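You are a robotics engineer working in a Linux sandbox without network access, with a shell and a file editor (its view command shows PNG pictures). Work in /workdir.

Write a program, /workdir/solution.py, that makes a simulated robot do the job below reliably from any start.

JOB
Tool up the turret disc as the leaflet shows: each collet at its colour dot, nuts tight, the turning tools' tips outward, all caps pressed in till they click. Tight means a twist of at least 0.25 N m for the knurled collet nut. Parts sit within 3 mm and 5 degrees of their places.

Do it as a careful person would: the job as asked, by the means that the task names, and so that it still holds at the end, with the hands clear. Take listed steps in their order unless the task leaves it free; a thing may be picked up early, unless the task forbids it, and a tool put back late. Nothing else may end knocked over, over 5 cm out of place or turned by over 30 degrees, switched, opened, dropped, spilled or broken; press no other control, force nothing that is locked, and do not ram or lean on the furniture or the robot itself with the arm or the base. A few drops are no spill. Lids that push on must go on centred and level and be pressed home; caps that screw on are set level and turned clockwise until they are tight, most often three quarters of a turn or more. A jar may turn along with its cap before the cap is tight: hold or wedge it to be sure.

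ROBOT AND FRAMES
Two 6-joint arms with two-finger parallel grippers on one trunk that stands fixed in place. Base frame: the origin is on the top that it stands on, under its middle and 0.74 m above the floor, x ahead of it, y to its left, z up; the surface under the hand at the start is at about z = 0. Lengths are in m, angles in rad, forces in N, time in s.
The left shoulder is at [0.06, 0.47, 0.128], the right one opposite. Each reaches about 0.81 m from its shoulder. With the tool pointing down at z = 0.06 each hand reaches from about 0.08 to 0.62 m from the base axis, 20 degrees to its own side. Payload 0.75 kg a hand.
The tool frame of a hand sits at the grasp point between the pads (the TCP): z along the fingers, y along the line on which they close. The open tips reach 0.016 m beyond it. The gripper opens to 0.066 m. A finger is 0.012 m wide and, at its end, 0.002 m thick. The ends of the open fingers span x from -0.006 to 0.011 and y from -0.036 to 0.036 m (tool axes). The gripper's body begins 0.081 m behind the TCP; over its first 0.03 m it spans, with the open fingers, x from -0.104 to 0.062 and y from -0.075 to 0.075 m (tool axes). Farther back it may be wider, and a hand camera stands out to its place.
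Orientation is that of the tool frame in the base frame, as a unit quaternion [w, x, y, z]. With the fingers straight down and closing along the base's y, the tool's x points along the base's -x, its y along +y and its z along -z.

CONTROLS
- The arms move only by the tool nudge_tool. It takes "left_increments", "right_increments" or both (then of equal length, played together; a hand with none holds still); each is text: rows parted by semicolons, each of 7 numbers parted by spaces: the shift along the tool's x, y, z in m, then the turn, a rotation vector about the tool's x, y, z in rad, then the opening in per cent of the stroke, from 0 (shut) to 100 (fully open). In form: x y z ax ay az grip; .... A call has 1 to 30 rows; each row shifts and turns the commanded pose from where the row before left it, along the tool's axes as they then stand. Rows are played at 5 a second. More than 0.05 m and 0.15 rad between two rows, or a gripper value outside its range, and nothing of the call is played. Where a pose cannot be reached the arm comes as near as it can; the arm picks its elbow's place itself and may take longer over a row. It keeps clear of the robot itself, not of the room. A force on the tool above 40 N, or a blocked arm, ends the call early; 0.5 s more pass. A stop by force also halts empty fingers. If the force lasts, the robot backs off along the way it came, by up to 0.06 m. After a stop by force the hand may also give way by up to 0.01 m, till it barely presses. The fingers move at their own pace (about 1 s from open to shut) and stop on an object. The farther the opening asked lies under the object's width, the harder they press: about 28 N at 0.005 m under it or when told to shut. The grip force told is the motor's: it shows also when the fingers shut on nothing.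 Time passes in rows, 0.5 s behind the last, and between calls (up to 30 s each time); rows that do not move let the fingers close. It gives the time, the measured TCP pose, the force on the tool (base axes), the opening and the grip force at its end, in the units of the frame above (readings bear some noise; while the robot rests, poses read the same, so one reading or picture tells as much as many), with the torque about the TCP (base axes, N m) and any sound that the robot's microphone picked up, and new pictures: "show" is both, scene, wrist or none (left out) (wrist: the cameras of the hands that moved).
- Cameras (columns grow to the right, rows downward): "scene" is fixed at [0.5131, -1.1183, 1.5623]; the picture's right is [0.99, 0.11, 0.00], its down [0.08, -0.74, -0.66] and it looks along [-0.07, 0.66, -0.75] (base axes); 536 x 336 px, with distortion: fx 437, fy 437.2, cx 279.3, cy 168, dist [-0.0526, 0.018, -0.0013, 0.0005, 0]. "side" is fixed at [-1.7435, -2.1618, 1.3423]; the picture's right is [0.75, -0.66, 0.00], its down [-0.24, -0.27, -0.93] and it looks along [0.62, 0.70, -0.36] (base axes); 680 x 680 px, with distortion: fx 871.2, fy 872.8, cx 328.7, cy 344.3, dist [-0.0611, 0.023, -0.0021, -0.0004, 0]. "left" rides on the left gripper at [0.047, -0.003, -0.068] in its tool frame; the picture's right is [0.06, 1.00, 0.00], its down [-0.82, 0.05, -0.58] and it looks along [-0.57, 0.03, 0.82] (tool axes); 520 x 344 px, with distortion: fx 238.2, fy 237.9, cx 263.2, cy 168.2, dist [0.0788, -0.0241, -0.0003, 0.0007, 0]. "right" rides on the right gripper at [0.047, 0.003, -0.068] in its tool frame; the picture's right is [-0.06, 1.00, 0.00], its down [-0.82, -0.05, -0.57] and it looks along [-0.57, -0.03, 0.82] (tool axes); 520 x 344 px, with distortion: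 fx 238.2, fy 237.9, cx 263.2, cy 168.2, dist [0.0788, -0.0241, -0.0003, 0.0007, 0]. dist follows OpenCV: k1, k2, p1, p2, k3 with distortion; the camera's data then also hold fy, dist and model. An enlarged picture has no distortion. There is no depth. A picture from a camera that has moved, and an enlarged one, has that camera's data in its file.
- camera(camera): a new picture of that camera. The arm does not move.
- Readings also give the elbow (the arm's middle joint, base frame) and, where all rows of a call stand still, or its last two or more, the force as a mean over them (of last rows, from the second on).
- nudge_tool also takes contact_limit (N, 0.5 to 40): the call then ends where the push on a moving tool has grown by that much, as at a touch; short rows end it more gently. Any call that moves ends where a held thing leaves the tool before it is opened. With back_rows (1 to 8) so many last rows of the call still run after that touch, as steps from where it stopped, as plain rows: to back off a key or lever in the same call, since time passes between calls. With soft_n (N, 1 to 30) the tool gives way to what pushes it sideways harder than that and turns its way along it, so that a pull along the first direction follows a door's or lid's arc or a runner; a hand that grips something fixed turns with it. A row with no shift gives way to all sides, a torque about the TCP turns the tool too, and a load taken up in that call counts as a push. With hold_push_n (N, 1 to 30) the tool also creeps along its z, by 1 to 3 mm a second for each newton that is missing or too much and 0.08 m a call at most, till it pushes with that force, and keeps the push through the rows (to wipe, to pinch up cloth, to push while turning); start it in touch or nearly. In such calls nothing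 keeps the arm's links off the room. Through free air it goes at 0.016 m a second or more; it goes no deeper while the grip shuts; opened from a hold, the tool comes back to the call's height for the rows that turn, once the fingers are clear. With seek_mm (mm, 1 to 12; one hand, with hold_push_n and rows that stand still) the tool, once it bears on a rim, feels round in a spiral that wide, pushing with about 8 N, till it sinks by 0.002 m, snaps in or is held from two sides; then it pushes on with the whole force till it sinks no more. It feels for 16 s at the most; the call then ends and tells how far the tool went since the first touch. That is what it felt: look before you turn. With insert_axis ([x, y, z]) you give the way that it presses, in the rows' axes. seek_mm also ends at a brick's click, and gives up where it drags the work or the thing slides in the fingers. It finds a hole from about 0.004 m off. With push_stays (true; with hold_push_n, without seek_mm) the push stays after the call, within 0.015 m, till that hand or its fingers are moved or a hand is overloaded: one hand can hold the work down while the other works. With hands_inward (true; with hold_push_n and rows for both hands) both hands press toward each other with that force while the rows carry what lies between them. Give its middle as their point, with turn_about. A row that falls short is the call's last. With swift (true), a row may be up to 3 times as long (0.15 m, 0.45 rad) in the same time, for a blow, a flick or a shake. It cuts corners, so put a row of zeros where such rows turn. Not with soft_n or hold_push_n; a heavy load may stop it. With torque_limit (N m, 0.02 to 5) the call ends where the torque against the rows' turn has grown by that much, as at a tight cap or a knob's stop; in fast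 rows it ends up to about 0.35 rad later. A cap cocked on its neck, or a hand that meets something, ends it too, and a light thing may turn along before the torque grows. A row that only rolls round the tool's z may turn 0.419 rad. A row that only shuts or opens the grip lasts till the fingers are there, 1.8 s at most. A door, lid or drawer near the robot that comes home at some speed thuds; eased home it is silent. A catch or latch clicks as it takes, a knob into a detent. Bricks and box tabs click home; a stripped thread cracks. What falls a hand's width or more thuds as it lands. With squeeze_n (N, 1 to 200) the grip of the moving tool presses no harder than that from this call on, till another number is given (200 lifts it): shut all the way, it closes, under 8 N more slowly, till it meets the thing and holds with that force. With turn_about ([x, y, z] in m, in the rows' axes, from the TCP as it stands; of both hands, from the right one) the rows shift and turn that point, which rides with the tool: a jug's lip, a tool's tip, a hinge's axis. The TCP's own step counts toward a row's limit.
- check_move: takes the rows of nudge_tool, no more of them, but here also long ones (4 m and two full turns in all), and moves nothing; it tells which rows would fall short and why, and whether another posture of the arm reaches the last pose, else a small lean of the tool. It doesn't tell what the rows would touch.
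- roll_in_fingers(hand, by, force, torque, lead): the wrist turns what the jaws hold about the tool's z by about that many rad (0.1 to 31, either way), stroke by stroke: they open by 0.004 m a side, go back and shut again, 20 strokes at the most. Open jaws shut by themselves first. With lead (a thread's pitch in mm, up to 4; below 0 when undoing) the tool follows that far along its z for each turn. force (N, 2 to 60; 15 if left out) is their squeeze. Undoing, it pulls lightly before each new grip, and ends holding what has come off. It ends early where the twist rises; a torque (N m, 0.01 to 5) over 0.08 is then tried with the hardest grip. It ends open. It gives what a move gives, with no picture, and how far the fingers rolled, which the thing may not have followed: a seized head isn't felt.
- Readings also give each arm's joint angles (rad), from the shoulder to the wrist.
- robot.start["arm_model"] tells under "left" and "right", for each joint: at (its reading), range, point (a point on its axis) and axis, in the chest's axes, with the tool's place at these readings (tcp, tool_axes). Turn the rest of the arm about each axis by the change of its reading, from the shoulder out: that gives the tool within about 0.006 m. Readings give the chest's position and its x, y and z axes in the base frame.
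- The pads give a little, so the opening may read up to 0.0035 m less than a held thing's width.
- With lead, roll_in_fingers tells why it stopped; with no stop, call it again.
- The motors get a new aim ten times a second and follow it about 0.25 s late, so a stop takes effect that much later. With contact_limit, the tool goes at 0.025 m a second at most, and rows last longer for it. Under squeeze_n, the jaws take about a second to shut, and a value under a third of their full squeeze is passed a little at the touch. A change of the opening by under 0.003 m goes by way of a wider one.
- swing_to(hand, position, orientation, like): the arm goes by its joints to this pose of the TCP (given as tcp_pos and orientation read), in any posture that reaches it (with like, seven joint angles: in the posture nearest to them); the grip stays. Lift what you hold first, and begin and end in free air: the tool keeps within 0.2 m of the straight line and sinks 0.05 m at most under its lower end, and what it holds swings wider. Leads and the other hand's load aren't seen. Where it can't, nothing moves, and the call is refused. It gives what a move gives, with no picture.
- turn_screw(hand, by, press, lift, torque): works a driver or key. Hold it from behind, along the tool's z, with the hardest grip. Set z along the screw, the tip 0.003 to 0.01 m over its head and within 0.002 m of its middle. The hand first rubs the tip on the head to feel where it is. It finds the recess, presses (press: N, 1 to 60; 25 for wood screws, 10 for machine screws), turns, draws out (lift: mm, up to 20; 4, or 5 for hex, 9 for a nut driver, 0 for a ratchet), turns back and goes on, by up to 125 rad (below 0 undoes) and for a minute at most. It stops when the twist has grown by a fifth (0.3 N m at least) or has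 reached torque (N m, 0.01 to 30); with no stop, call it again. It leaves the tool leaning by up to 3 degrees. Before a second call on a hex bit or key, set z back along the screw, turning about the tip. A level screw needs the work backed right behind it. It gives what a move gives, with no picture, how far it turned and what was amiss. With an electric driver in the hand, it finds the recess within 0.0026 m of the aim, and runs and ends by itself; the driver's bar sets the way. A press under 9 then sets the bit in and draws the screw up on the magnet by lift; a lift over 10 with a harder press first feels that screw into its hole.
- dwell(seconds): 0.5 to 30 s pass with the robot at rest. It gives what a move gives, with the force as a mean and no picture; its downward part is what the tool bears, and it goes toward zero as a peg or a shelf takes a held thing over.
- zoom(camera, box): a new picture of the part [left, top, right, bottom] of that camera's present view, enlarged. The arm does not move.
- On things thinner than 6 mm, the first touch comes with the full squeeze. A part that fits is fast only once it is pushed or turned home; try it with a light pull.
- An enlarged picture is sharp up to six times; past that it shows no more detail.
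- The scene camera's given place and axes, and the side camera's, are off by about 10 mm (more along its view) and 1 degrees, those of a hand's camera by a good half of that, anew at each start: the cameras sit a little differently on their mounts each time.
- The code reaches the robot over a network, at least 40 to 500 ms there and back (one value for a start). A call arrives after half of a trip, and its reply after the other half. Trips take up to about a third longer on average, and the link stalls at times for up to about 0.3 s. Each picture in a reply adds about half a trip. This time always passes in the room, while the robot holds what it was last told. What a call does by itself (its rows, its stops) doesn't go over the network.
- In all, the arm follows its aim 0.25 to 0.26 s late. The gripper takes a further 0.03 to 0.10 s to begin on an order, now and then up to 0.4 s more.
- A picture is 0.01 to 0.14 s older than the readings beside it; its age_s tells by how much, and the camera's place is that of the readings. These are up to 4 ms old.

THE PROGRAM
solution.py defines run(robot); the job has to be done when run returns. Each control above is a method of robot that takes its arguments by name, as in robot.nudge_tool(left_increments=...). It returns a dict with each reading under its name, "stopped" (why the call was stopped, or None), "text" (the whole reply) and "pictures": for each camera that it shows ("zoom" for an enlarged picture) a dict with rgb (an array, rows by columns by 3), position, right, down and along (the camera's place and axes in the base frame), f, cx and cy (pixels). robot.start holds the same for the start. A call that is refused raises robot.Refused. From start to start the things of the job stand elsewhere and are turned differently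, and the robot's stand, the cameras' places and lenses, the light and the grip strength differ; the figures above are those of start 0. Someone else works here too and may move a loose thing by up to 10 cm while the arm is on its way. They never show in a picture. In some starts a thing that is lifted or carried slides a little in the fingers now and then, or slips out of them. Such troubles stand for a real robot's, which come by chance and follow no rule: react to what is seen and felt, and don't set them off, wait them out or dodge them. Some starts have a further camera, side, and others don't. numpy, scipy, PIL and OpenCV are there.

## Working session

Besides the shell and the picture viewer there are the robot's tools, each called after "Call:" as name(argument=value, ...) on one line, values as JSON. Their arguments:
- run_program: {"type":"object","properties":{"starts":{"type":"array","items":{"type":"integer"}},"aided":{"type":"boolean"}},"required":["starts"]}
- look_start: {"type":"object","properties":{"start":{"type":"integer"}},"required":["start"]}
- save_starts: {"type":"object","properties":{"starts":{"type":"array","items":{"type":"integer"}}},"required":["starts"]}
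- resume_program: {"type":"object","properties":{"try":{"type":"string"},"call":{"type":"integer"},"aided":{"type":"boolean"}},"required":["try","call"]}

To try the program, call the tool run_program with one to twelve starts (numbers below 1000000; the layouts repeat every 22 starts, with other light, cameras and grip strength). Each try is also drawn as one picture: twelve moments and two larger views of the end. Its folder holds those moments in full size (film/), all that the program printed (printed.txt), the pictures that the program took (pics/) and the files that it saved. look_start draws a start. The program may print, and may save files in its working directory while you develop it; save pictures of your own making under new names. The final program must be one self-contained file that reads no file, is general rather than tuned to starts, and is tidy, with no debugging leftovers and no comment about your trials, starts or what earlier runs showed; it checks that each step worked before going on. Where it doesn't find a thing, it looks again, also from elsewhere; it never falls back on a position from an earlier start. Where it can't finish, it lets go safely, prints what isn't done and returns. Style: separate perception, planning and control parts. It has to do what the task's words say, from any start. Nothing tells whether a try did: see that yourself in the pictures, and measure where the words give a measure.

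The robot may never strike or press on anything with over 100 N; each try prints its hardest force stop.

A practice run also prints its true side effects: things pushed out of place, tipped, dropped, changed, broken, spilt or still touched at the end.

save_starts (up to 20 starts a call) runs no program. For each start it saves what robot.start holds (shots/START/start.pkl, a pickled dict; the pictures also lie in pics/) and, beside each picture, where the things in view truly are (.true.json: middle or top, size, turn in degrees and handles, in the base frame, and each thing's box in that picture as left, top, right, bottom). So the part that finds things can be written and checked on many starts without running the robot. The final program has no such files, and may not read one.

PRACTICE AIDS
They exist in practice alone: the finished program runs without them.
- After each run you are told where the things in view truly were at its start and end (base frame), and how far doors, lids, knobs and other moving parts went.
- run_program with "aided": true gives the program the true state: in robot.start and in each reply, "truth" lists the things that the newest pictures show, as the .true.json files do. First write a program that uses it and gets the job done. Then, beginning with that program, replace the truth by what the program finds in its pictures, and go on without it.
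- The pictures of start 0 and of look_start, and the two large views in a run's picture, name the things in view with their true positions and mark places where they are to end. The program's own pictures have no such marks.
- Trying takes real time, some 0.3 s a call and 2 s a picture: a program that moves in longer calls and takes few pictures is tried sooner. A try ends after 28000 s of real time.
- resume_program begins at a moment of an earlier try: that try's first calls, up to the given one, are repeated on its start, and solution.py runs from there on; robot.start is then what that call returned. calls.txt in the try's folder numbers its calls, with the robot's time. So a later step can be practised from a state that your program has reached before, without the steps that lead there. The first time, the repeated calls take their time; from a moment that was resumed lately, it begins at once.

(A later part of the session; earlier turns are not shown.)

```bash
cd /workdir; sed -n '/== the facing tool/,$p' runs/039_start151/dev.txt | cut -c1-210 | grep -v " seat disc" | head -75
```

```text
[1158] == the facing tool at station 1 t=2027 real 1935
[1158] pick facing tool [ 370.6 -225.5   40.1] up 1.0 r p0 h51 w12 c0.0 o28
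[1161]  pre 0.71 [-0.4 -1.2 -0.2]
[1167]  grabbed gap 11.5 [ 0.1  0.4 -0.2  0.3 -0.1  0.8]
[1171] set down [120.  -31.4   0. ] up 1.0 r p0 h51 w12 c0.0 o28
[1173]  held 0.70 [-1.7  0.3  2.3] [-0.8 -0.5 -0.2]
[1188] pick facing tool [120.4 -35.2  35. ] up 1.0 l p0 h34 w12 c0.0 o28
[1191]  pre 0.63 [ -0.1 -19.  -20.6]
[1191] pick facing tool [120.3 -54.2  14.4] up 0.0 r p90 h30 w12 c0.7 o28
[1194]  pre 0.59 [-1.1  1.5 -0.1]
[1199]  grabbed gap 11.3 [-0.9  0.5 -0.4  0.1  1.3  0.4]
[1203] hand over [345.  -68.7 185.4] r p91 h30 w12 c0.3 o24 | l p-14 h51 w12 c0.1 o24
[1206]  held 0.48 [ 0.8  0.2 -5.4] [-0.1 -1.3 -0.3]
[1208]  held 0.43 [-0.2 -0.2 -1.4] [-0.1 -1.7 -0.3]
[1211]  offer 0.37/195 [ 2.6 -2.  -0.1]
[1218]  grabbed gap 11.5 [-0.5  2.1  0.4  0.1 -0.2  0. ]
[1224] insert the facing tool at station 1 l p-15 h51 w12 c0.4 o28
[1226]  held 0.41 [ 0.2 -0.1  0.5] [ 1.   0.3 -0. ]
[1229]  seat turning holder 0.62/90 [-0.9 -0.3  0.5]
[1240]  lower False (0.3, 0) -0.2,1.8,40 0.4,2.3,37 1.0,1.4,33 1.0,1.2,30 0.6,2.2,28 1.4,0.5,24 -0.3,1.3,23 -0.5,1.5,20 -0.9,1.2,18(7N) 4.8,2.7,14(15N)
[1246]  held 0.28 [-0.1 -0.2  4.4] [ 0.3  6.9 -0.3]
[1248]  held 0.24 [-0.4 -0.2 -0.3] [0.6 2.9 0.1]
[1252]  seat turning holder 0.60/75 [-1.  -0.3  0.3]
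[1261]  lower False (0.3, 0) -0.4,0.6,44 0.4,-0.8,38 0.0,0.6,35 0.5,-0.2,31 0.1,0.5,27 0.6,-0.2,25 0.3,0.4,22 0.1,0.8,17 5.6,1.5,14(15N)
[1266]  held 0.52 [-1.8 -0.  -1.6] [ 1.  28.9 -0.6]
[1268]  held 0.58 [-1.9 -0.  -1.5] [ 1.1 28.7 -0.5]
[1269] insert the facing tool at station 1 l p-44 h44 w12 c5.0 o28
[1271]  held 0.53 [-0.1  0.   0.2] [ 0.7 -0.7 -0.8]
[1274]  seat turning holder 0.91/20 [-1.1 -0.4  0.9]
[1285]  lower True (0.3, 0) 0.2,0.4,42 0.3,1.4,39 1.3,0.3,34 1.1,-0.3,31 0.6,0.7,27 0.4,0.7,25 0.7,0.2,22 0.7,0.3,18 0.7,0.3,10 0.5,0.2,2 0.4,0.1,-1(7N)
[1292]  done 0.34 [ 0.  -0.8 -0.2] tilt 0.2
[1297]  done 0.30 [0.1 0.2 0.2] tilt 0.3
[1297] == the threading tool at station 5 t=2232 real 2109
[1297] pick threading tool [ 365.4 -272.8   40.2] up 1.0 r p0 h51 w12 c0.0 o28
[1300]  pre 0.44 [-3.7 -2.3  0. ]
[1306]  grabbed gap 11.5 [-0.1  0.4 -0.3  0.6 -0.1  0.5]
[1310] set down [120.  -32.2   0. ] up 1.0 r p0 h51 w12 c0.0 o28
[1312]  held 0.60 [-0.6  0.   2.2] [-0.1  1.   0.1]
[1327] pick threading tool [121.3 -33.8  35. ] up 1.0 l p0 h40 w12 c0.0 o28
[1330]  pre 0.68 [  0.5 -18.5 -29.2]
[1330] pick threading tool [121.8 -52.3   5.8] up 0.2 r p-90 h23 w12 c0.2 o28
[1333]  pre 0.56 [-0.3 -0.4  0. ]
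[1338]  grabbed gap 11.3 [-1.7 -1.3 -0.6 -0.1  1.3  0.2]
[1342] hand over [336.1 -93.7 208.3] r p-88 h25 w12 c0.1 o24 | l p4 h47 w12 c0.3 o24
[1344]  held 0.46 [1.6 0.2 4.5] [-0.  17.8 -0.1]
[1346]  held 0.46 [ 3.1 -0.1  1.3] [-0.2 20.6  0.2]
[1349]  offer 0.29/113 [-1.  -0.1  1.1]
[1355]  grabbed gap 11.3 [ 0.6 -1.1 -1.2  0.4  0.1  0. ]
[1361] insert the threading tool at station 5 l p5 h48 w12 c0.4 o28
[1363]  held 0.49 [ 1.9  0.8 -1.9] [-0.6  4.7 -0.5]
[1365]  held 0.48 [ 1.8  0.9 -1.6] [-0.7  4.9 -0.8]
[1369]  seat turning holder 0.56/157 [0.4 0.3 0.2]
[1383]  lower False (0.3, 0) -0.9,-3.4,41 0.4,-0.9,36 0.8,-1.1,34 0.1,-0.2,29 0.9,-0.7,28 1.1,-0.9,28(6N) 1.3,-1.2,27(7N) 1.4,-1.3,27(8N) 1.1,-1.4,28(8N) 0.9,-1.3,27(9N) 1.0,-1.2,27(11N) 1.0,-1.3,27(12N) 1.0,-1
[1388]  held 0.52 [-0.2  0.6  0.5] [-0.8  0.4  0. ]
[1391]  seat turning holder 0.55/159 [0.4 0.3 0.1]
[1404]  lower False (0.3, 0) -0.3,-1.8,39 -0.1,-1.1,37 -0.1,-1.2,33 0.5,-1.7,31 0.1,-1.3,27(5N) 0.1,-1.2,27(6N) 0.3,-1.3,27(9N) 0.3,-1.4,27(9N) 0.4,-1.5,27(10N) 0.5,-1.5,27(11N) 0.7,-1.3,26(11N) 0.7,-1.3,26(14N
[1409]  held 0.52 [-0.1  0.7  0.2] [-0.7  0.  -0.2]
[1412]  seat turning holder 0.57/158 [0.4 0.3 0.2]
[1425]  lower False (-1, 0) -0.9,-1.2,41 -0.6,-1.3,37 -0.6,-1.4,33 -1.4,-0.4,28 -0.6,-1.1,27 -0.4,-1.1,27(6N) -0.4,-1.1,27(6N) -0.3,-1.2,27(6N) -0.6,-1.2,27(6N) -0.8,-1.0,26(7N) -0.8,-0.9,26(9N) -1.0,-1.3,26(14
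[1431]  held 0.52 [-0.   0.6 -0. ] [-1.1 -0.1  0.2]
[1434]  seat turning holder 0.56/144 [0.4 0.3 0.2]
[1449]  lower False (1.5, 0) 1.9,-2.1,41 2.2,-1.9,37 1.1,-1.0,32 1.8,-1.7,30 2.0,-1.6,27(5N) 2.1,-1.4,27(5N) 2.1,-1.7,27(6N) 1.7,-1.8,27(5N) 1.6,-1.6,27(6N) 1.6,-1.1,27(8N) 1.6,-1.0,27(8N) 1.5,-1.1,27(9N) 1.5,-
[1454]  held 0.52 [ 0.   0.7 -0.2] [-1.3 -0.2  0. ]
[1457]  seat turning holder 0.54/158 [0.4 0.3 0.1]
[1472]  lower False (0.3, 0) 0.2,-2.6,39 -0.3,-1.3,34 0.8,-2.1,33 0.6,-1.6,29 0.6,-1.6,27(5N) 0.7,-1.7,27(6N) 0.5,-1.6,27(6N) 0.6,-1.4,27(7N) 0.7,-1.5,27(7N) 0.6,-1.4,27(8N) 0.6,-1.4,27(10N) 0.6,-1.4,27(10N) 0.
[1477]  held 0.52 [-0.2  0.5 -0.1] [-0.6 -0.6  0. ]
[1480]  seat turning holder 0.54/160 [0.4 0.3 0.3]
[1487]  lower False (0.3, 1.3) -0.4,0.2,41 0.2,0.7,37 0.1,0.5,33 0.6,0.3,30 0.4,1.3,26(10N) 0.5,1.1,26(13N) 1.1,0.4,26(16N)
[1492]  held 0.54 [-0.1  0.5  0.1] [-0.5 -0.1  0.1]
[1495]  seat turning holder 0.54/157 [0.3 0.3 0.1]
[1507]  lower False (0.3, -1.3) 1.1,-2.0,40 1.2,-2.1,37 1.0,-2.2,33 0.6,-2.5,29 0.2,-2.4,27(5N) 0.2,-2.3,27(6N) 0.4,-2.5,27(8N) 0.4,-2.5,27(8N) 0.5,-2.5,26(8N) 0.5,-2.3,26(10N) 0.5,-2.4,26(14N) 0.8,-3.1,26(16N)
[1512]  held 0.55 [-0.   0.6 -0.3] [-0.7 -0.3  0. ]
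[1515]  seat turning holder 0.60/158 [0.5 0.2 0.5]
[1522]  lower False (-2.3, 0) -0.7,0.3,37 -2.5,-0.5,33 -2.5,-0.6,30 -2.3,-0.9,26 -2.2,-0.9,26(4N) -2.3,-1.0,26(8N) -2.2,-1.2,26(11N)
[1526]  held 0.54 [-0.   0.5  0.2] [-0.6  0.1  0.3]
```

```bash
cd /workdir && wc -l src/*.py && cat tmp/mk.sh && ls runs | tail -12
```

```text
   296 src/a_geometry.py
   119 src/b_kinematics.py
   229 src/c_view.py
   240 src/d_catalogue.py
    45 src/e_fitting.py
    56 src/f_calibration.py
    79 src/g_world.py
   183 src/h_search.py
    55 src/i_survey.py
    61 src/j_tracking.py
   102 src/k_clearance.py
   237 src/l_grasps.py
    85 src/m_lookout.py
   222 src/n_routes.py
    32 src/o_strokes.py
   240 src/p_arm.py
   148 src/q_scout.py
   116 src/r_handling.py
   193 src/s_fitter.py
   117 src/t_job.py
  2855 total
#!/bin/bash
# usage: mk.sh [extra.py]  -> solution.py = src/*.py (+ extra)
cd /workdir; python - "$@" <<'P'
import glob,sys
parts=[open(f).read().strip('\n') for f in sorted(glob.glob('src/*.py'))+sys.argv[1:]]
open('solution.py','w').write('\n\n\n'.join(parts)+'\n')
P
python -m py_compile solution.py && wc -l solution.py; [ $# -gt 0 ] || python tmp/lint.py -u
038_start151
038_start152
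038_start153
038_start154
039_start147
039_start148
039_start149
039_start150
039_start151
039_start152
039_start153
039_start154
```

```bash
cd /workdir && cat src/d_catalogue.py src/g_world.py
```

```text
# =============================================================================
# The job's things (sizes in millimetres, each part from its foot up)
# =============================================================================

HUB_HEIGHT = 8.5
DISC_LEVEL = 59.8
COLLET_STATIONS = {"red": 2, "yellow": 4, "green": 7}


def station(number, radius=101.7, height=0.0):
    """A station's place on the disc's face, with x pointing outward."""
    return turn(UP, (number - 1) * 45 * DEG) @ shift(radius * MM, 0, height * MM)


def dot(colour):
    return station(COLLET_STATIONS[colour], 46, HUB_HEIGHT)


def disc_shape():
    shape = Shape(4.0).in_colour("grey").prism(regular(8, 133.2), -40, 0, foot=0)
    shape.prism(regular(8, 78), 0, HUB_HEIGHT, foot=0).circle(21, HUB_HEIGHT)
    shape.spacing = 2.5
    for number in range(1, 9):
        shape.circle(10.2, 0, station(number)[:2, 3] / MM)
    for colour in COLLET_STATIONS:
        shape.circle(8.6, HUB_HEIGHT, dot(colour)[:2, 3] / MM, weight=2)
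    return shape


def plate_shape():
    shape = Shape(4.0).in_colour("white").prism(rectangle(78.6, 118.9), -36.5, 0, foot=0.3)
    for centre in itertools.product((-42.1, 42.1), (-82.2, 0, 82.2)):
        shape.circle(10.5, 0, centre)
    return shape


def leaflet_shape():
    shape, face = Shape(8.0).in_colour("white"), (-260, 0, 143)
    corners = np.array([(0, -210, 0), (0, 210, 0), (143, 210, 260), (143, -210, 260)])
    for a, b in zip(corners, np.roll(corners, -1, axis=0)):
        shape.line(a, b, face, face)
    return shape.solid([*corners, (195, -210, 0), (195, 210, 0)])


def mast_shape():
    shape = Shape(6.0).in_colour("grey").lathe([(52, 0), (52, 45)]).in_colour("black").lathe([(45, 45), (34, 115)])
    return shape.solid([(x + back, y, z) for back, z, size in ((0, 100, 22), (-190, 700, 60)) for x, y in regular(8, size)])


def arm_base_shape():
    shape = Shape(5.0).in_colour("black").prism(regular(8, 100), 0, 8).lathe([(66, 8), (63, 80)])
    return shape.lathe([(52, 80), (45, 150)]).box((-185, -60), (-55, 55), (0, 62))


PAD_X = 3.0 * MM
TIP_Z = 16.0 * MM
PAD = shift(PAD_X, 0, TIP_Z - 5 * MM)


@lru_cache(maxsize=None)
def finger_shape(gap):
    """Both fingers in the tool's frame; the edges are those that the camera sees of open ones."""
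    shape = Shape(2.0).in_colour("black")
    tip = [(8.1, 0, 16), (8.1, 1.7, 16), (-1.7, 0, 16), (-1.7, 1.7, 16)]
    middle = [(18.9, 3, -29), (18.9, 15.2, -29), (-9.5, 0, -29), (-9.5, 14, -29)]
    root = [(26, 4, -68), (26, 21, -68), (-16, 0, -68), (-16, 21, -68)]
    for side in (1, -1):
        a, b, c = ((np.array(ring) + (0, gap / 2, 0)) * (1, side, 1) for ring in (tip, middle, root))
        shape.line(a[1], b[1], -UP, -UP).line(a[2], 1.4 * b[2] - 0.4 * a[2], -UP, -UP)
        shape.line(a[0], a[2], -UP, -UP, 4).line(a[0], a[1], -UP, -UP, 4)
        shape.solid([*a, *b]).solid([*b, *c])
    return shape


@lru_cache(maxsize=None)
def hand_shape(gap):
    """The room that the whole hand takes, a little more than it looks."""
    shape = Shape(5.0).box((-26, 33), (-79, 79), (-109, -66)).box((20, 66), (-22, 22), (-100, -61))
    shape.box((-119, -50), (-31, 31), (-146, -84)).box((-60, 39), (-39, 39), (-235, -95))
    shape.spacing = 2.0
    rings = [((8.1, -2), 1.7, 16), ((22, -25), 27, -45), ((26, -26), 30, -68)]
    for side in (1, -1):
        shape.solid([(x, side * (gap / 2 + y), z) for xs, thickness, z in rings for x in xs for y in (0, thickness)])
    return shape


def cap_shape(colour, stem, neck, head, top, bevel):
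    shape = Shape(2.0).in_colour(colour).lathe([(stem, 0), (stem, neck)])
    return shape.lathe([(head, neck), (head, top - bevel), (head - bevel, top)])


def holder_shape(colour):
    shape = Shape(2.5).lathe([(9, 0), (9, 32)], weight=0.5)
    return shape.in_colour(colour).prism(rectangle(23, 23, 2.5), 32, 50)


def collet_shape(colour, mouth):
    shape = Shape(1.5).lathe([(9.5, 0), (12.5, 23.8)], weight=0.5)
    return shape.in_colour(colour).lathe([(12.5, 23.8), (12.5, 33.2), (11.55, 35)]).circle(mouth, 35)


def drill_shape(colour, radius, length, point):
    shape = Shape(2.0).in_colour(colour).lathe([(radius, 0), (radius, length - point)])
    return shape.solid([(x, y, length - point) for x, y in regular(8, radius * 0.9)] + [(0, 0, length)])


def nut_shape():
    shape = Shape(2.0).in_colour("black").lathe([(20.5, 0), (20.5, 25.1), (19.7, 26)])
    return shape.circle(9.2, 26).circle(16, 0, faces=((0, -1), (0, -1)))


def turning_tool_shape(colour, insert):
    shape = Shape(1.5).in_colour(colour).box((-6, 6), (-6, 6), (0, 66)).box((0, 13.5), (-6, 6), (54, 66))
    corners = np.array([(-6, 0, 0), (6, 0, 0), (6, 0, 54), (13.5, 0, 54), (13.5, 0, 66), (-6, 0, 66)])
    faces, side = [-UP, X_AXIS, -UP, X_AXIS, UP, -X_AXIS], 6 * Y_AXIS
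    for i, (a, b) in enumerate(zip(corners, np.roll(corners, -1, axis=0))):
        shape.line(a + side, b + side, faces[i], side).line(a - side, b - side, faces[i], -side)
        shape.line(a - side, a + side, faces[i - 1], faces[i])
    return shape.in_colour("gold").prism(insert, 66, 70).circle(1.9, 70, (11.7, 0), weight=0.5)


class Band(NamedTuple):
    """A stretch of a part's axis that the fingers can take: round, or flat on `sides` sides."""
    bottom: float
    top: float
    width: float
    sides: int = 0
    cost: float = 0.0


class Kind:
    """A sort of thing.

    symmetry is how often it looks the same in a turn about its axis (0: always).
    rests lists the (tilt, spin) in degrees at which it can lie on a level surface.
    """

    def __init__(self, name, shape, colour, symmetry, rests=((0, 0),), bands=(), level=None):
        self.name, self.shape, self.colour, self.symmetry, self.bands = name, shape, colour, symmetry, bands
        self.rests = []
        for tilt, spin in rests:
            tipped = turn(Y_AXIS, tilt * DEG) @ turn(UP, spin * DEG)
            x, y, _ = apply(tipped, shape.middle)
            height = -apply(tipped, shape.corners)[:, 2].min() if level is None else level
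            self.rests.append(shift(-x, -y, height) @ tipped)
        self.level = self.rests[0][2, 3]
        self.stands = np.ptp(shape.corners[shape.corners[:, 2] < MM, 0]) > 11 * MM or len(rests) == 1
        self.free_rests = self.rests if self.stands else self.rests[1:]

    def twins(self, frame, round_count=24):
        """The poses that look the same as the given one."""
        count = self.symmetry or round_count
        return np.array([frame @ turn(UP, 2 * math.pi * k / count) for k in range(count)])

    def headings(self, rest, step):
        """The turns about the vertical that give different looks to a resting pose."""
        upright = abs(rest[2, 2]) > 0.99
        if upright and not self.symmetry:
            return [0.0]
        return np.arange(0, 2 * math.pi / (self.symmetry if upright else 1) - 1e-6, step)


def tilts(*angles):
    return [(angle, 0) for angle in angles]


DISC = Kind("disc", disc_shape(), "grey", 1, level=DISC_LEVEL * MM)
PLATE = Kind("plate", plate_shape(), "white", 2)
RACK = Kind("rack", Shape(3.0).in_colour("white").prism(rectangle(60.1, 117.9), -29, 0, foot=0.3), "white", 2)
LEAFLET = Kind("leaflet", leaflet_shape(), "white", 1)
MAST = Kind("mast", mast_shape(), "black", 1)
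ARM_BASE = Kind("arm base", arm_base_shape(), "black", 1)

BLUE_CAP = Kind("blue cap", cap_shape("blue", 8.8, 13.5, 16, 24.1, 1.55), "blue", 0,
                tilts(0, 62.6, 90, 180), [Band(13.5, 22.5, 32), Band(0, 13.5, 18, cost=1)])
ORANGE_CAP = Kind("orange cap", cap_shape("orange", 19.9, 10.4, 26, 22.8, 2.1), "orange", 0,
                  tilts(0, 60, 90, 180), [Band(10.4, 21, 52), Band(0, 10.4, 39.8, cost=1)])
CAPS = (BLUE_CAP, ORANGE_CAP)
FLANGE, SHANK = Band(32, 50, 46, 4), Band(0, 32, 18, cost=3)
COLLET_HOLDER = Kind("collet holder", holder_shape("steel").lathe([(16, 50), (16, 73), (15.1, 74)]).circle(13, 74),
                     "steel", 4,
                     tilts(0, 66.4, 90, 108, 180), [FLANGE, Band(50, 73, 32, cost=1.5), SHANK])
TURNING_HOLDER = Kind("turning holder", holder_shape("black").prism(rectangle(16, 16), 50, 74).outline(rectangle(7.2, 7.2), 74),
                      "black", 4, tilts(0, 66.4, 90, 106, 180), [FLANGE, Band(50, 74, 32, 4), SHANK])
HOLDERS = (COLLET_HOLDER, TURNING_HOLDER)
COLLETS = {colour: Kind(colour + " collet", collet_shape(colour, mouth), colour, 0, tilts(0, 86, 180),
                        [Band(22, 34, 25), Band(0, 20, 22.5, cost=2)])
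           for colour, mouth in (("red", 5.2), ("yellow", 6.2), ("green", 7.2))}
SPOT_DRILL = Kind("spot drill", drill_shape("gold", 4, 66, 4), "gold", 0, tilts(0, 90), [Band(0, 62, 8)])
TWIST_DRILL = Kind("twist drill", drill_shape("black", 5, 76, 3), "black", 0, tilts(0, 90), [Band(0, 73, 10)])
REAMER = Kind("reamer", drill_shape("steel", 6, 74, 1), "steel", 0, tilts(0, 90), [Band(0, 73, 12)])
NUT = Kind("nut", nut_shape(), "black", 0, tilts(0, 90, 180), [Band(0, 25, 41.5)])
NUT_OPENING = 54
NUT_LEAD = 1.7
TOOL_RESTS = [(0, 0), (90, 90), (90, -90), (90, 180), (76, 0)]
TOOL_BANDS = [Band(0, 65, 12, 4)]
FACING_TOOL = Kind("facing tool", turning_tool_shape("black", [(23.1, 0), (12, 5.7), (1.9, 0), (12, -5.7)]), "black", 1,
                   TOOL_RESTS, TOOL_BANDS)
THREADING_TOOL = Kind("threading tool", turning_tool_shape("steel", [(21.5, 0), (7.2, 5.9), (7.2, -5.9)]), "steel", 1,
                      TOOL_RESTS, TOOL_BANDS)

# The rack has one row of holes for the collets and one for the tools: where a thing's foot is in each.
RACK_ROWS = [(tuple(COLLETS.values()), [shift(-33 * MM, y * MM, -9 * MM) for y in (-75, 0, 75)]),
             ((SPOT_DRILL, TWIST_DRILL, REAMER, FACING_TOOL, THREADING_TOOL),
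              [shift(32.5 * MM, y * MM, -25 * MM) for y in (-96, -48, 0, 48, 96)])]
RACKED = [kind for row, _ in RACK_ROWS for kind in row]


class Step(NamedTuple):
    """One part's fitting: its station (0: the middle), and its foot's height above the disc there.

    entry is how far it is let in, and proud how much of that is left when its own weight has done its part;
    over is how far before that it is already passing round something.
    """
    kind: Kind
    number: int
    height: float
    entry: float
    proud: float = 0.0
    seat: Kind = DISC
    over: float = 0.0

    @property
    def place(self):
        return station(self.number, height=self.height) if self.number else shift(z=self.height * MM)

    def __str__(self):
        return f"the {self.kind.name} " + (f"at station {self.number}" if self.number else "in the middle")


DRILLS = {"green": REAMER, "yellow": TWIST_DRILL, "red": SPOT_DRILL}
STEPS = ([Step(ORANGE_CAP, 0, 0, 8.5, 2)]
         + [Step(BLUE_CAP, number, -11, 11, 2) for number in (3, 6, 8)]
         + [Step(COLLET_HOLDER, number, -32, 32) for number in (4, 2, 7)]
         + [Step(TURNING_HOLDER, number, -32, 32) for number in (5, 1)]
         + [Step(COLLETS[colour], COLLET_STATIONS[colour], 18.4, 24, 0, COLLET_HOLDER) for colour in COLLETS]
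         + [Step(DRILLS[colour], COLLET_STATIONS[colour], 18, 35.4, 0, COLLETS[colour]) for colour in COLLETS]
         + [Step(NUT, number, 31, 17, 5.5, COLLET_HOLDER, 49) for number in (7, 4, 2)]
         + [Step(FACING_TOOL, 1, 18, 24, 0, TURNING_HOLDER), Step(THREADING_TOOL, 5, 18, 24, 0, TURNING_HOLDER)])
PARTS = [step.kind for step in STEPS]
# =============================================================================
# Perception: what is where
# =============================================================================

class Thing:
    def __init__(self, kind, frame):
        self.kind = kind
        self.shape = kind.shape
        self.frame = frame
        self.fitted = False   # whether it is in its place on the disc

    @property
    def middle(self):
        return apply(self.frame, self.shape.middle)


class World:
    CELL = 5 * MM

    def __init__(self, chains):
        self.things = [Thing(MAST, np.eye(4))] + [Thing(ARM_BASE, shift(*chain.shoulder[:2])) for chain in chains]
        self.grid = np.stack(np.meshgrid(np.arange(-0.2, 0.9, self.CELL), np.arange(-0.8, 0.95, self.CELL), [0.0],
                                         indexing="ij"), axis=-1)[:, :, 0]
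        self.setbacks = []   # tool poses at which the present step has gone wrong
        self.on_table = (self.grid[..., 0] > -0.06) & (np.abs(self.grid[..., 1] - 0.1) < 0.7)

    def add(self, kind, frame):
        self.things.append(Thing(kind, frame))
        return self.things[-1]

    def all_of(self, kind):
        return [thing for thing in self.things if thing.kind is kind]

    def bodies(self, *apart_from):
        """(shape, pose) of the things, the large ones first."""
        things = sorted(self.things, key=lambda thing: -thing.shape.radius)
        return [(thing.shape, thing.frame) for thing in things if thing not in apart_from]

    def rack_round(self, frame):
        """The rack, if a thing at this pose stands in one of its holes."""
        for rack in self.all_of(RACK):
            if frame[2, 2] > 0.95 and rack.shape.distance_to(apply(inverse(rack.frame), [frame[:3, 3] + UP * 4 * MM])) < -2 * MM:
                return rack
        return None

    def has_room(self, shape, frame, *apart_from):
        """Whether a shape could be at this pose without lying inside a known thing."""
        core = apply(frame, shape.middle + 0.75 * (np.vstack([shape.corners, shape.middle]) - shape.middle))
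        return all(other.distance_to(apply(inverse(place), core)).min() > -2 * MM
                   for other, place in self.bodies(self.rack_round(frame), *apart_from))

    def ground(self, points):
        """The height of the level surface that a thing would rest on at each point."""
        heights = np.zeros(points.shape[:-1])
        for thing in self.things:
            if thing.kind in (DISC, PLATE, RACK, ARM_BASE):
                local = apply(inverse(thing.frame), points)[..., :2]
                for solid in thing.shape.solids:
                    walls = np.abs(solid.normals[:, 2]) < 0.5
                    inside = (local @ solid.normals[walls, :2].T < solid.offsets[walls]).all(axis=-1)
                    heights = np.where(inside, np.maximum(heights, solid.corners[:, 2].max() + thing.frame[2, 3]), heights)
        return heights

    def mosaic(self, views, maps, points):
        """The mean of the views' maps at the points, nearer views counting more; NaN marks no evidence."""
        total, weights = np.zeros(points.shape[:2]), np.full(points.shape[:2], 1.0)
        for view, values in zip(views, maps):
            spots = apply(inverse(view.frame), points)
            values = np.where(view.blocked, np.nan, values).astype(np.float32)
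            seen = cv2.remap(values, view.project(spots).astype(np.float32), None, cv2.INTER_NEAREST, borderValue=np.nan)
            weight = (np.isfinite(seen) & (spots[..., 2] > 0.03)) * (0.6 / np.linalg.norm(spots, axis=-1)) ** 4
            total += weight * np.nan_to_num(seen)
            weights += weight
        return total / weights

    def find_table(self, views):
        teal = self.mosaic(views, [view.coloured("table") for view in views], self.grid) > 0.4
        teal = cv2.morphologyEx(teal.astype(np.uint8), cv2.MORPH_OPEN, np.ones((7, 7)))
        self.on_table = cv2.fillConvexPoly(teal.copy(), cv2.convexHull(cv2.findNonZero(teal)), 1) > 0
```

```bash
cd /workdir && cat src/h_search.py src/i_survey.py src/j_tracking.py src/e_fitting.py
```

```text
LOOKALIKES = {"steel": ("grey", "white", "steel"), "white": ("grey", "white"), "yellow": ("yellow", "gold"),
              "gold": ("yellow", "gold")}
REFLECTIONS = {"steel": ("table", "black"), "black": ("grey",)}


def find_disc_in(view):
    """The disc's pose from its three colour dots and its edges, or None."""
    level = (DISC_LEVEL + HUB_HEIGHT) * MM
    spots = []
    for colour in COLLET_STATIONS:
        _, _, stats, centres = cv2.connectedComponentsWithStats(view.coloured(colour).astype(np.uint8))
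        centres = centres[(stats[:, 4] > 12) & (stats[:, 4] < 2500)]
        spots.append(view.on_level(centres, level)[:, :2] @ (1, 1j) if len(centres) else [])
    pattern = np.array([dot(colour)[:2, 3] @ (1, 1j) for colour in COLLET_STATIONS])
    offsets, eye, fits = pattern - pattern.mean(), view.frame[:3, 3], []
    for triple in map(np.array, itertools.product(*spots)):
        factor = np.vdot(offsets, triple - triple.mean()) / np.vdot(offsets, offsets)
        if abs(abs(factor) - 1) < 0.25 and np.abs(factor * offsets - triple + triple.mean()).max() < 8 * MM:
            centre = triple.mean() - factor * pattern.mean()
            place = eye + ((centre.real, centre.imag, level) - eye) / abs(factor) - UP * HUB_HEIGHT * MM
            fits.append(fit_pose(DISC.shape, pose(place, rot(UP * np.angle(factor))), [view],
                                 np.array([12, 8, 6, 4, 2]) * MM, [0.02] * 3 + [0.05] * 3))
    return max((fit for fit in fits if fit.support > 0.42), key=lambda fit: fit.support, default=None)


class Search:
    """Finds things in a set of placed views, by their colours first and then by their edges."""

    PLAIN = 0.46
    LIKELY = 0.38

    def __init__(self, world, views, *apart_from, floor=-np.inf):
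        self.world, self.views, self.apart_from = world, views, apart_from
        self.floor = floor   # the level below which what is sought is hidden

    def unexplained(self, view, colour, bodies):
        """Pixels of the colour that no known thing accounts for; NaN where one would look the same."""
        expected = cv2.dilate(view.paint(bodies), np.ones((3, 3)))
        alike = np.isin(expected, [COLOURS.index(name) for name in LOOKALIKES.get(colour, (colour,))])
        if colour == "steel":
            alike |= (expected == COLOURS.index("black")) & ~view.coloured("white")
        glint = 0.5 * (colour == "black") * (view.coloured("grey") & ~view.coloured("white") & (expected == 0))
        return np.where(alike, np.nan, np.maximum(view.coloured(colour), glint)).astype(np.float32)

    def seeds(self, kind, most, near=None, within=None):
        """Places on the table and on the fixtures where something of the kind's colour stands out."""
        world = self.world
        ground = world.ground(world.grid)
        bodies = world.bodies()
        strays = [self.unexplained(view, kind.colour, bodies) for view in self.views]
        high, low = min(kind.shape.radius * 0.6, 0.035), min(apply(rest, kind.shape.middle)[2] for rest in kind.rests)
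        heat = np.max([world.mosaic(self.views, strays, world.grid + (ground + height)[..., None] * UP)
                       for height in ([high, low] if low < high - 8 * MM else [high])], axis=0)
        heat *= world.on_table & (ground < 0.075)
        if near is not None:
            heat *= np.linalg.norm(world.grid[..., :2] - near[:2], axis=-1) < within
        size = min(kind.shape.radius, 0.12) / world.CELL
        heat = cv2.GaussianBlur(heat, (0, 0), 0.3 * size)
        spots = []
        while len(spots) < most and heat.max() > 0.08:
            row, column = np.unravel_index(heat.argmax(), heat.shape)
            spots.append(world.grid[row, column] + UP * ground[row, column])
            cv2.circle(heat, (int(column), int(row)), int(max(0.8 * size, 4)), 0, -1)
        return spots

    def best_views(self, spot, radius, count, bodies):
        """The views that show a place best."""
        ring = spot + np.vstack([np.pad(regular(8, radius * 0.7), ((0, 0), (0, 1))), (0, 0, 0)])
        merits = []
        for view in self.views:
            spots = apply(inverse(view.frame), ring)
            clear = view.shows(view.project(spots)) & (spots[:, 2] > 0.03)
            for shape, frame in bodies:
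                if clear.any() and shape.radius > 0.1:
                    back = inverse(frame)
                    clear &= ~shape.hides(apply(back, ring), apply(back, view.frame[:3, 3]))
            merits.append(clear.mean() ** 3 * view.focal[0] / np.linalg.norm(spots[-1]))
        return [self.views[i] for i in np.argsort(merits)[::-1][:count] if merits[i] > 0.15 * max(merits)]

    @staticmethod
    def slide(shape, frame, views, reach):
        """The level shift that lays the shape's outline best on the views' edges, and its score."""
        steps = np.linspace(-reach, reach, 17)
        moves = lattice(steps, steps, [0.0])
        scores, totals = zip(*(outline_scores(view, view.edge_maps, shape, frame, moves) for view in views))
        return sum(scores).max() / (sum(totals) + 10), shift(*moves[sum(scores).argmax()]) @ frame

    def colour_agreement(self, shape, frame, view, strays, bodies):
        """How well the shape's silhouette covers its colours, and no more of them is left beside it."""
        def range_of(body, place):
            return np.linalg.norm(apply(place, body.middle) - view.frame[:3, 3])

        distance = range_of(shape, frame)
        rack = self.world.rack_round(frame)
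        painted = view.paint([(shape, frame)], rack.frame[2, 3] if rack else self.floor)
        clear = ~view.blocked & (view.paint([b for b in bodies if b[0].radius < 0.1 and range_of(*b) < distance]) == 0)
        inside = (painted > 0) & clear
        if inside.sum() < 10:
            return 0.0, 0.0
        right = 0.0
        for number in np.unique(painted[inside]):
            name, area = COLOURS[number], inside & (painted == number)
            glints = np.any([view.coloured(other)[area] for other in REFLECTIONS.get(name, (name,))], axis=0)
            right += np.maximum(view.coloured(name)[area], 0.6 * glints) @ np.where(np.isnan(strays[area]), 0.5, 1)
        width = 2 * int(0.012 * view.focal[0] / distance) + 1
        beside = (cv2.dilate(painted, np.ones((width, width))) > 0) & (painted == 0) & clear
        return right / (inside.sum() + (strays[beside] == 1).sum()), math.sqrt(inside.sum())

    def judge(self, kind, guesses, views, reaches, spread, known=False):
        """Fit each guess to the views; returns the best (score, pose). A known thing may be inside another."""
        bodies = self.world.bodies(*self.apart_from)
        strays = [self.unexplained(view, kind.colour, bodies) for view in views]
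        results = [(0.0, guesses[0])]
        for frame in guesses:
            fit = fit_pose(kind.shape, frame, views, np.array(reaches) * MM, spread, others=bodies)
            if known or self.world.has_room(kind.shape, fit.frame, *self.apart_from):
                shares, sizes = np.transpose([self.colour_agreement(kind.shape, fit.frame, view, stray, bodies)
                                              for view, stray in zip(views, strays)])
                support = fit.support * fit.seen / (fit.seen + 10)
                results.append((math.sqrt(support * (shares @ sizes) / max(sizes.sum(), 1)), fit.frame))
        return max(results, key=lambda result: result[0])

    def identify(self, kind, spot):
        """The best resting pose for a thing of the kind near a spot on the ground: (score, pose)."""
        shape = kind.shape
        views = self.best_views(spot + UP * min(0.6 * shape.radius, 0.04), shape.radius, 4, self.world.bodies())
        if not views:
            return 0.0, shift(*spot)
        large = shape.radius > 0.1
        guesses = []
        for rest in kind.free_rests:
            slid = [self.slide(shape, shift(*spot) @ turn(UP, angle) @ rest, views[:3], max(0.018, 0.3 * shape.radius))
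                    for angle in kind.headings(rest, (6 if large else 15) * DEG)]
            guesses += sorted(slid, key=lambda guess: -guess[0])[:3]
        guesses = [frame for _, frame in sorted(guesses, key=lambda guess: -guess[0])[:6]]
        if large:
            return self.judge(kind, guesses, views, (20, 12, 8, 5, 3), [20 * MM, 20 * MM, 0.3 * MM, 0.05 * DEG, 0.05 * DEG, 10 * DEG])
        return self.judge(kind, guesses, views, (5, 3, 2, 1.5), [5 * MM, 5 * MM, 1.5 * MM, 3 * DEG, 3 * DEG, 10 * DEG])

    def identify_upright(self, kind, hole):
        """The best pose for a thing of the kind that stands in a hole: (score, pose)."""
        views = self.best_views(apply(hole, (0, 0, 0.04)), 0.015, 3, self.world.bodies())
        if not views:
            return 0.0, hole
        guesses = [self.slide(kind.shape, hole @ turn(UP, angle), views, 5 * MM) for angle in kind.headings(hole, 45 * DEG)]
        guesses = [frame for _, frame in sorted(guesses, key=lambda guess: -guess[0])[:3]]
        return self.judge(kind, guesses, views, (3, 2, 1.2), [3 * MM, 3 * MM, MM, 2 * DEG, 2 * DEG, 10 * DEG])

    def find_racked(self, kinds, rack):
        """Share the listed things out among the rack's holes, and add those that are borne out to the world."""
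        layouts = []
        for frame in RACK.twins(rack.frame):
            layouts.append([])
            for row, holes in RACK_ROWS:
                row = [kind for kind in row if kind in kinds]
                sightings = [[self.identify_upright(kind, frame @ hole) for hole in holes] for kind in row]
                gains = np.array([[max(score - self.LIKELY, 0) for score, _ in line] for line in sightings])
                gains = gains.reshape(len(row), len(holes))
                layouts[-1] += [(gains[i, k], row[i], sightings[i][k][1]) for i, k in zip(*linear_sum_assignment(-gains))]
        for gain, kind, frame in max(layouts, key=lambda layout: sum(entry[0] for entry in layout)):
            if gain > 0:
                self.world.add(kind, frame)

    def find(self, kinds, near=None, within=None):
        """Add to the world those of the listed things that are plainly seen.

        Returns them, and the (score, kind, pose) of doubtful sightings of the others.
        """
        wanted, found, tried = list(kinds), [], []
        for spare in (0, 0, 10, 20):
            for kind in dict.fromkeys(wanted):
                for spot in self.seeds(kind, wanted.count(kind) + max(3, spare // len(set(wanted))), near, within):
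                    if not any(k is kind and np.linalg.norm(spot - s) < 0.012 for k, s, _, _ in tried):
                        tried.append((kind, spot, *self.identify(kind, spot)))
            before = len(found)
            for kind, _, score, frame in sorted(tried, key=lambda entry: -entry[2]):
                if score > self.PLAIN and kind in wanted and self.world.has_room(kind.shape, frame):
                    found.append(self.world.add(kind, frame))
                    wanted.remove(kind)
            tried = [entry for entry in tried
                     if all(np.linalg.norm(entry[1] - thing.middle) > 0.1 for thing in found[before:])]
        doubtful = [(score, kind, frame) for kind, _, score, frame in tried if kind in wanted and score > 0.25]
        return found, sorted(doubtful, key=lambda entry: -entry[0])
class Survey:
    """Makes sense of the first pictures: calibrates the arms and finds the fixtures."""

    def __init__(self, world, chains):
        self.world, self.chains = world, chains
        self.calibration = Calibration(chains)
        self.disc = next(iter(world.all_of(DISC)), None)
        self.used = set()

    def learn_camera(self, views):
        """Take a hand camera's colour cast from the table and its seat on the mount from the fingers."""
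        chain = views[0].chain
        teal = np.vstack([view.table_colour() for view in views])
        chain.camera_gains = TABLE_COLOUR / np.median(teal, axis=0).astype(np.float32)
        steady = copy.copy(views[0])
        steady.__dict__ = {name: value for name, value in vars(steady).items() if name not in vars(View)}
        steady.rgb = np.median([view.rgb for view in views], axis=0).astype(np.uint8)
        steady.blocked = np.zeros_like(steady.blocked)
        fingers, tool = finger_shape(round(steady.gap / MM, 1)), steady.frame @ inverse(chain.true_mount())
        steps = np.linspace(-15 * MM, 15 * MM, 21)
        moves = lattice(steps, steps, 2 * steps) @ steady.frame[:3, :3].T
        scores, _ = outline_scores(steady, steady.wide_edge_maps(2), fingers, tool, moves)
        fits = [fit_pose(fingers, shift(*moves[i]) @ tool, [steady], np.array([2.5, 2, 2, 1.4, 1, 0.6, 0.6]) * MM,
                         [15 * MM] * 3 + [2 * DEG] * 3, prior=tool) for i in peaks(scores, moves, 8, 4 * MM)]
        fit = max(fits, key=lambda fit: fit.support)
        if fit.support > 0.5:
            self.calibration.add(steady, None, fit)
        chain.calibrated = True

    def update(self, views):
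        self.calibration.solve()
        for view in views:
            view.relocate()

    def find_disc(self, views):
        """Add the views that show the disc's three dots; returns whether both arms have seen it."""
        self.update(views)
        for view in views:
            fit = None if view in self.used else find_disc_in(view)
            if fit:
                self.disc = self.disc or self.world.add(DISC, fit.frame)
                self.calibration.add(view, self.disc, fit)
                self.used.add(view)
        self.update(views)
        return {view.chain for view in self.used} == set(self.chains)

    def refine(self, views):
        """Add the views that show only a part of the disc."""
        for view in views:
            if view not in self.used:
                fit = fit_pose(DISC.shape, self.disc.frame, [view], np.array([10, 7, 5, 3, 2, 1.4]) * MM, [0.01] * 3 + [0.03] * 3)
                if fit.support > 0.45 and fit.seen > 120:
                    self.calibration.add(view, self.disc, fit)
                    self.used.add(view)
        self.update(views)
# =============================================================================
# Perception: keeping track of a part in close views
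# =============================================================================

def sight_resting(world, view, thing):
    """The (score, pose) of a thing that should still be about where it was, though it may have tipped over."""
    spread = [4 * MM, 4 * MM, 0.4 * MM, 0.5 * DEG, 0.5 * DEG, 5 * DEG]
    search = Search(world, [view], thing)
    guesses = [thing.frame, search.slide(thing.shape, thing.frame, [view], 8 * MM)[1]]
    score, frame = search.judge(thing.kind, guesses, [view], (4, 3, 2, 1, 0.7), spread, known=True)
    if score < 0.55 and not world.rack_round(frame):
        tipped = search.identify(thing.kind, thing.middle * (1, 1, 0) + UP * world.ground(thing.middle))
        if tipped[0] > max(1.2 * score, Search.PLAIN):
            return tipped
    return score, frame


def between_fingers(grip, grasp):
    """The part's pose in the tool as shut fingers allow it: it can only slide and pivot between them."""
    return twist(untwist(grip @ grasp.frame) * (1, 0, 1, 0, 1, 0)) @ inverse(grasp.frame)


def sight_held(views, shape, grip):
    """The score of a held part, and its pose in the tool, allowing that it has slid or pivoted between the fingers."""
    views = [view.on_hand() for view in views]
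    steps, angles = np.arange(-14, 15) * MM, np.arange(-48, 49, 3) * DEG
    moves, slips = lattice(steps, steps[13:16], steps), lattice(angles * 0.03, steps, 2.5 * steps[13:16], steps)
    frames = [PAD @ turn(Y_AXIS, angle) @ inverse(PAD) @ grip for angle in angles]
    scores, away = 0.0, np.linalg.norm(slips, axis=1)
    for view in views:
        maps = view.wide_edge_maps(max(1.0, view.focal[0] / 240))
        scores += np.concatenate([found / (total + 10) for found, total in
                                  (outline_scores(view, maps, shape, frame, moves) for frame in frames)])
    likeliest = peaks(scores * (away < 4.5 * MM), slips, 4, 2 * MM) + peaks(scores * (1 - 5 * away), slips, 8, 2 * MM)
    fits = [fit_pose(shape, start, views, np.array([1.4, 1, 0.7, 0.5, 0.5]) * MM,
                     [1.5 * MM, 0.5 * MM, 1.5 * MM, 0.7 * DEG, 2 * DEG, 0.7 * DEG])
            for start in [grip] + [shift(*moves[i % len(moves)]) @ frames[i // len(moves)] for i in set(likeliest)]]
    best = max(fits, key=lambda fit: fit.seen * (fit.support - 0.25)
               - (5 * len(views) + 0.05 * fit.seen) * math.tanh(shape.moved(grip, fit.frame) / (8 * MM)))
    return best.support * best.seen / (best.seen + 10 * len(views)), best.frame


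def sight_seated(world, views, thing, guesses, floor):
    """The (score, pose) of a part that is on its seat's axis, near one of these poses and most likely the first."""
    search, spread = Search(world, views, thing, floor=floor), [0.6 * MM, 0.6 * MM, 1.5 * MM, DEG, DEG, 2 * DEG]
    results = [search.judge(thing.kind, [guess], views, (2.5, 2, 1.4, 1, 0.7), spread, known=True) for guess in guesses]
    return max(results, key=lambda result: result[0] * (1.1 if result is results[0] else 1))


def sight_fixed(world, view, thing, frame, reach):
    """Fit a thing on the disc, or the disc itself, for the small error of the arm's present posture."""
    fits = [fit_pose(thing.shape, start, [view], np.array([3, 2, 1.5, 1, 0.7]) * MM,
                     [1.5 * MM, 1.5 * MM, MM, 0.25 * DEG, 0.25 * DEG, 0.3 * DEG], others=world.bodies(thing))
            for start in (frame, Search.slide(thing.shape, frame, [view], reach)[1])]
    return fits[1] if fits[1].support > 1.1 * fits[0].support else fits[0]


def sight_offered(view, thing, hand, tool):
    """Fit a part that the other hand holds out."""
    return fit_pose(thing.shape, thing.frame, [view], np.array([5, 4, 3, 2, 1.4, 1, 0.7]) * MM,
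                    [2 * MM] * 3 + [1 * DEG] * 3, others=[(hand, tool)])
class Fit:
    """A pose found from pictures: how well the edges bear it out, and how well it is pinned down."""

    def __init__(self, frame, support, seen, information):
        self.frame = frame
        self.support = support           # share of the visible edges that were found
        self.seen = seen                 # how many edge points were in view
        self.information = information   # on a twist in the body's own frame


def fit_pose(shape, frame, views, reaches, spread, axes=np.eye(3), others=(), prior=None):
    """Refine a pose so that the shape's edges lie on those of the pictures.

    reaches gives each round's search distance in metres. spread is how far the pose may
    be from the prior, as three shifts of its middle and three turns along the given axes.
    """
    prior = frame if prior is None else prior
    to_hinge = adjoint(inverse(pose(shape.middle, prior[:3, :3].T @ axes)))
    stiffness = to_hinge.T @ np.diag(1 / np.square(spread)) @ to_hinge
    sights = [(view, inverse(view.frame)) for view in views]
    for reach in reaches:
        matches, seen = [], 0.0
        for view, into in sights:
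            local = into @ frame
            pixels = max(2.0, reach * view.focal[0] / max(apply(local, shape.middle)[2], 0.03))
            *match, weights = match_edges(view, shape, local, pixels, [(s, into @ f) for s, f in others])
            matches.append((view, into, pixels, *match))
            seen += weights.sum()
        for _ in range(2):
            information, pull, found = np.zeros((6, 6)), np.zeros(6), 0.0
            for view, into, pixels, points, normals, targets, weights in matches:
                local = into @ frame
                spots = apply(local, points)
                misses = ((view.project(spots) - targets) * normals).sum(1)
                slopes = np.column_stack([normals, -(normals * spots[:, :2]).sum(1) / spots[:, 2]])
                slopes = (slopes * view.focal[0] / spots[:, 2:]) @ local[:3, :3]
                slopes = np.hstack([slopes, np.cross(points, slopes)])
                trust = weights / (1 + (misses / (0.45 * pixels)) ** 2) ** 2
                noise = max(1.5, 0.6 * pixels) ** 2
                information += slopes.T @ (slopes * trust[:, None]) / noise
                pull += slopes.T @ (trust * misses) / noise
                found += trust.sum()
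            pull += stiffness @ untwist(inverse(prior) @ frame)
            frame = frame @ twist(-np.linalg.solve(information + stiffness, pull))
    return Fit(frame, found / max(seen, 1e-6), seen, information)
```

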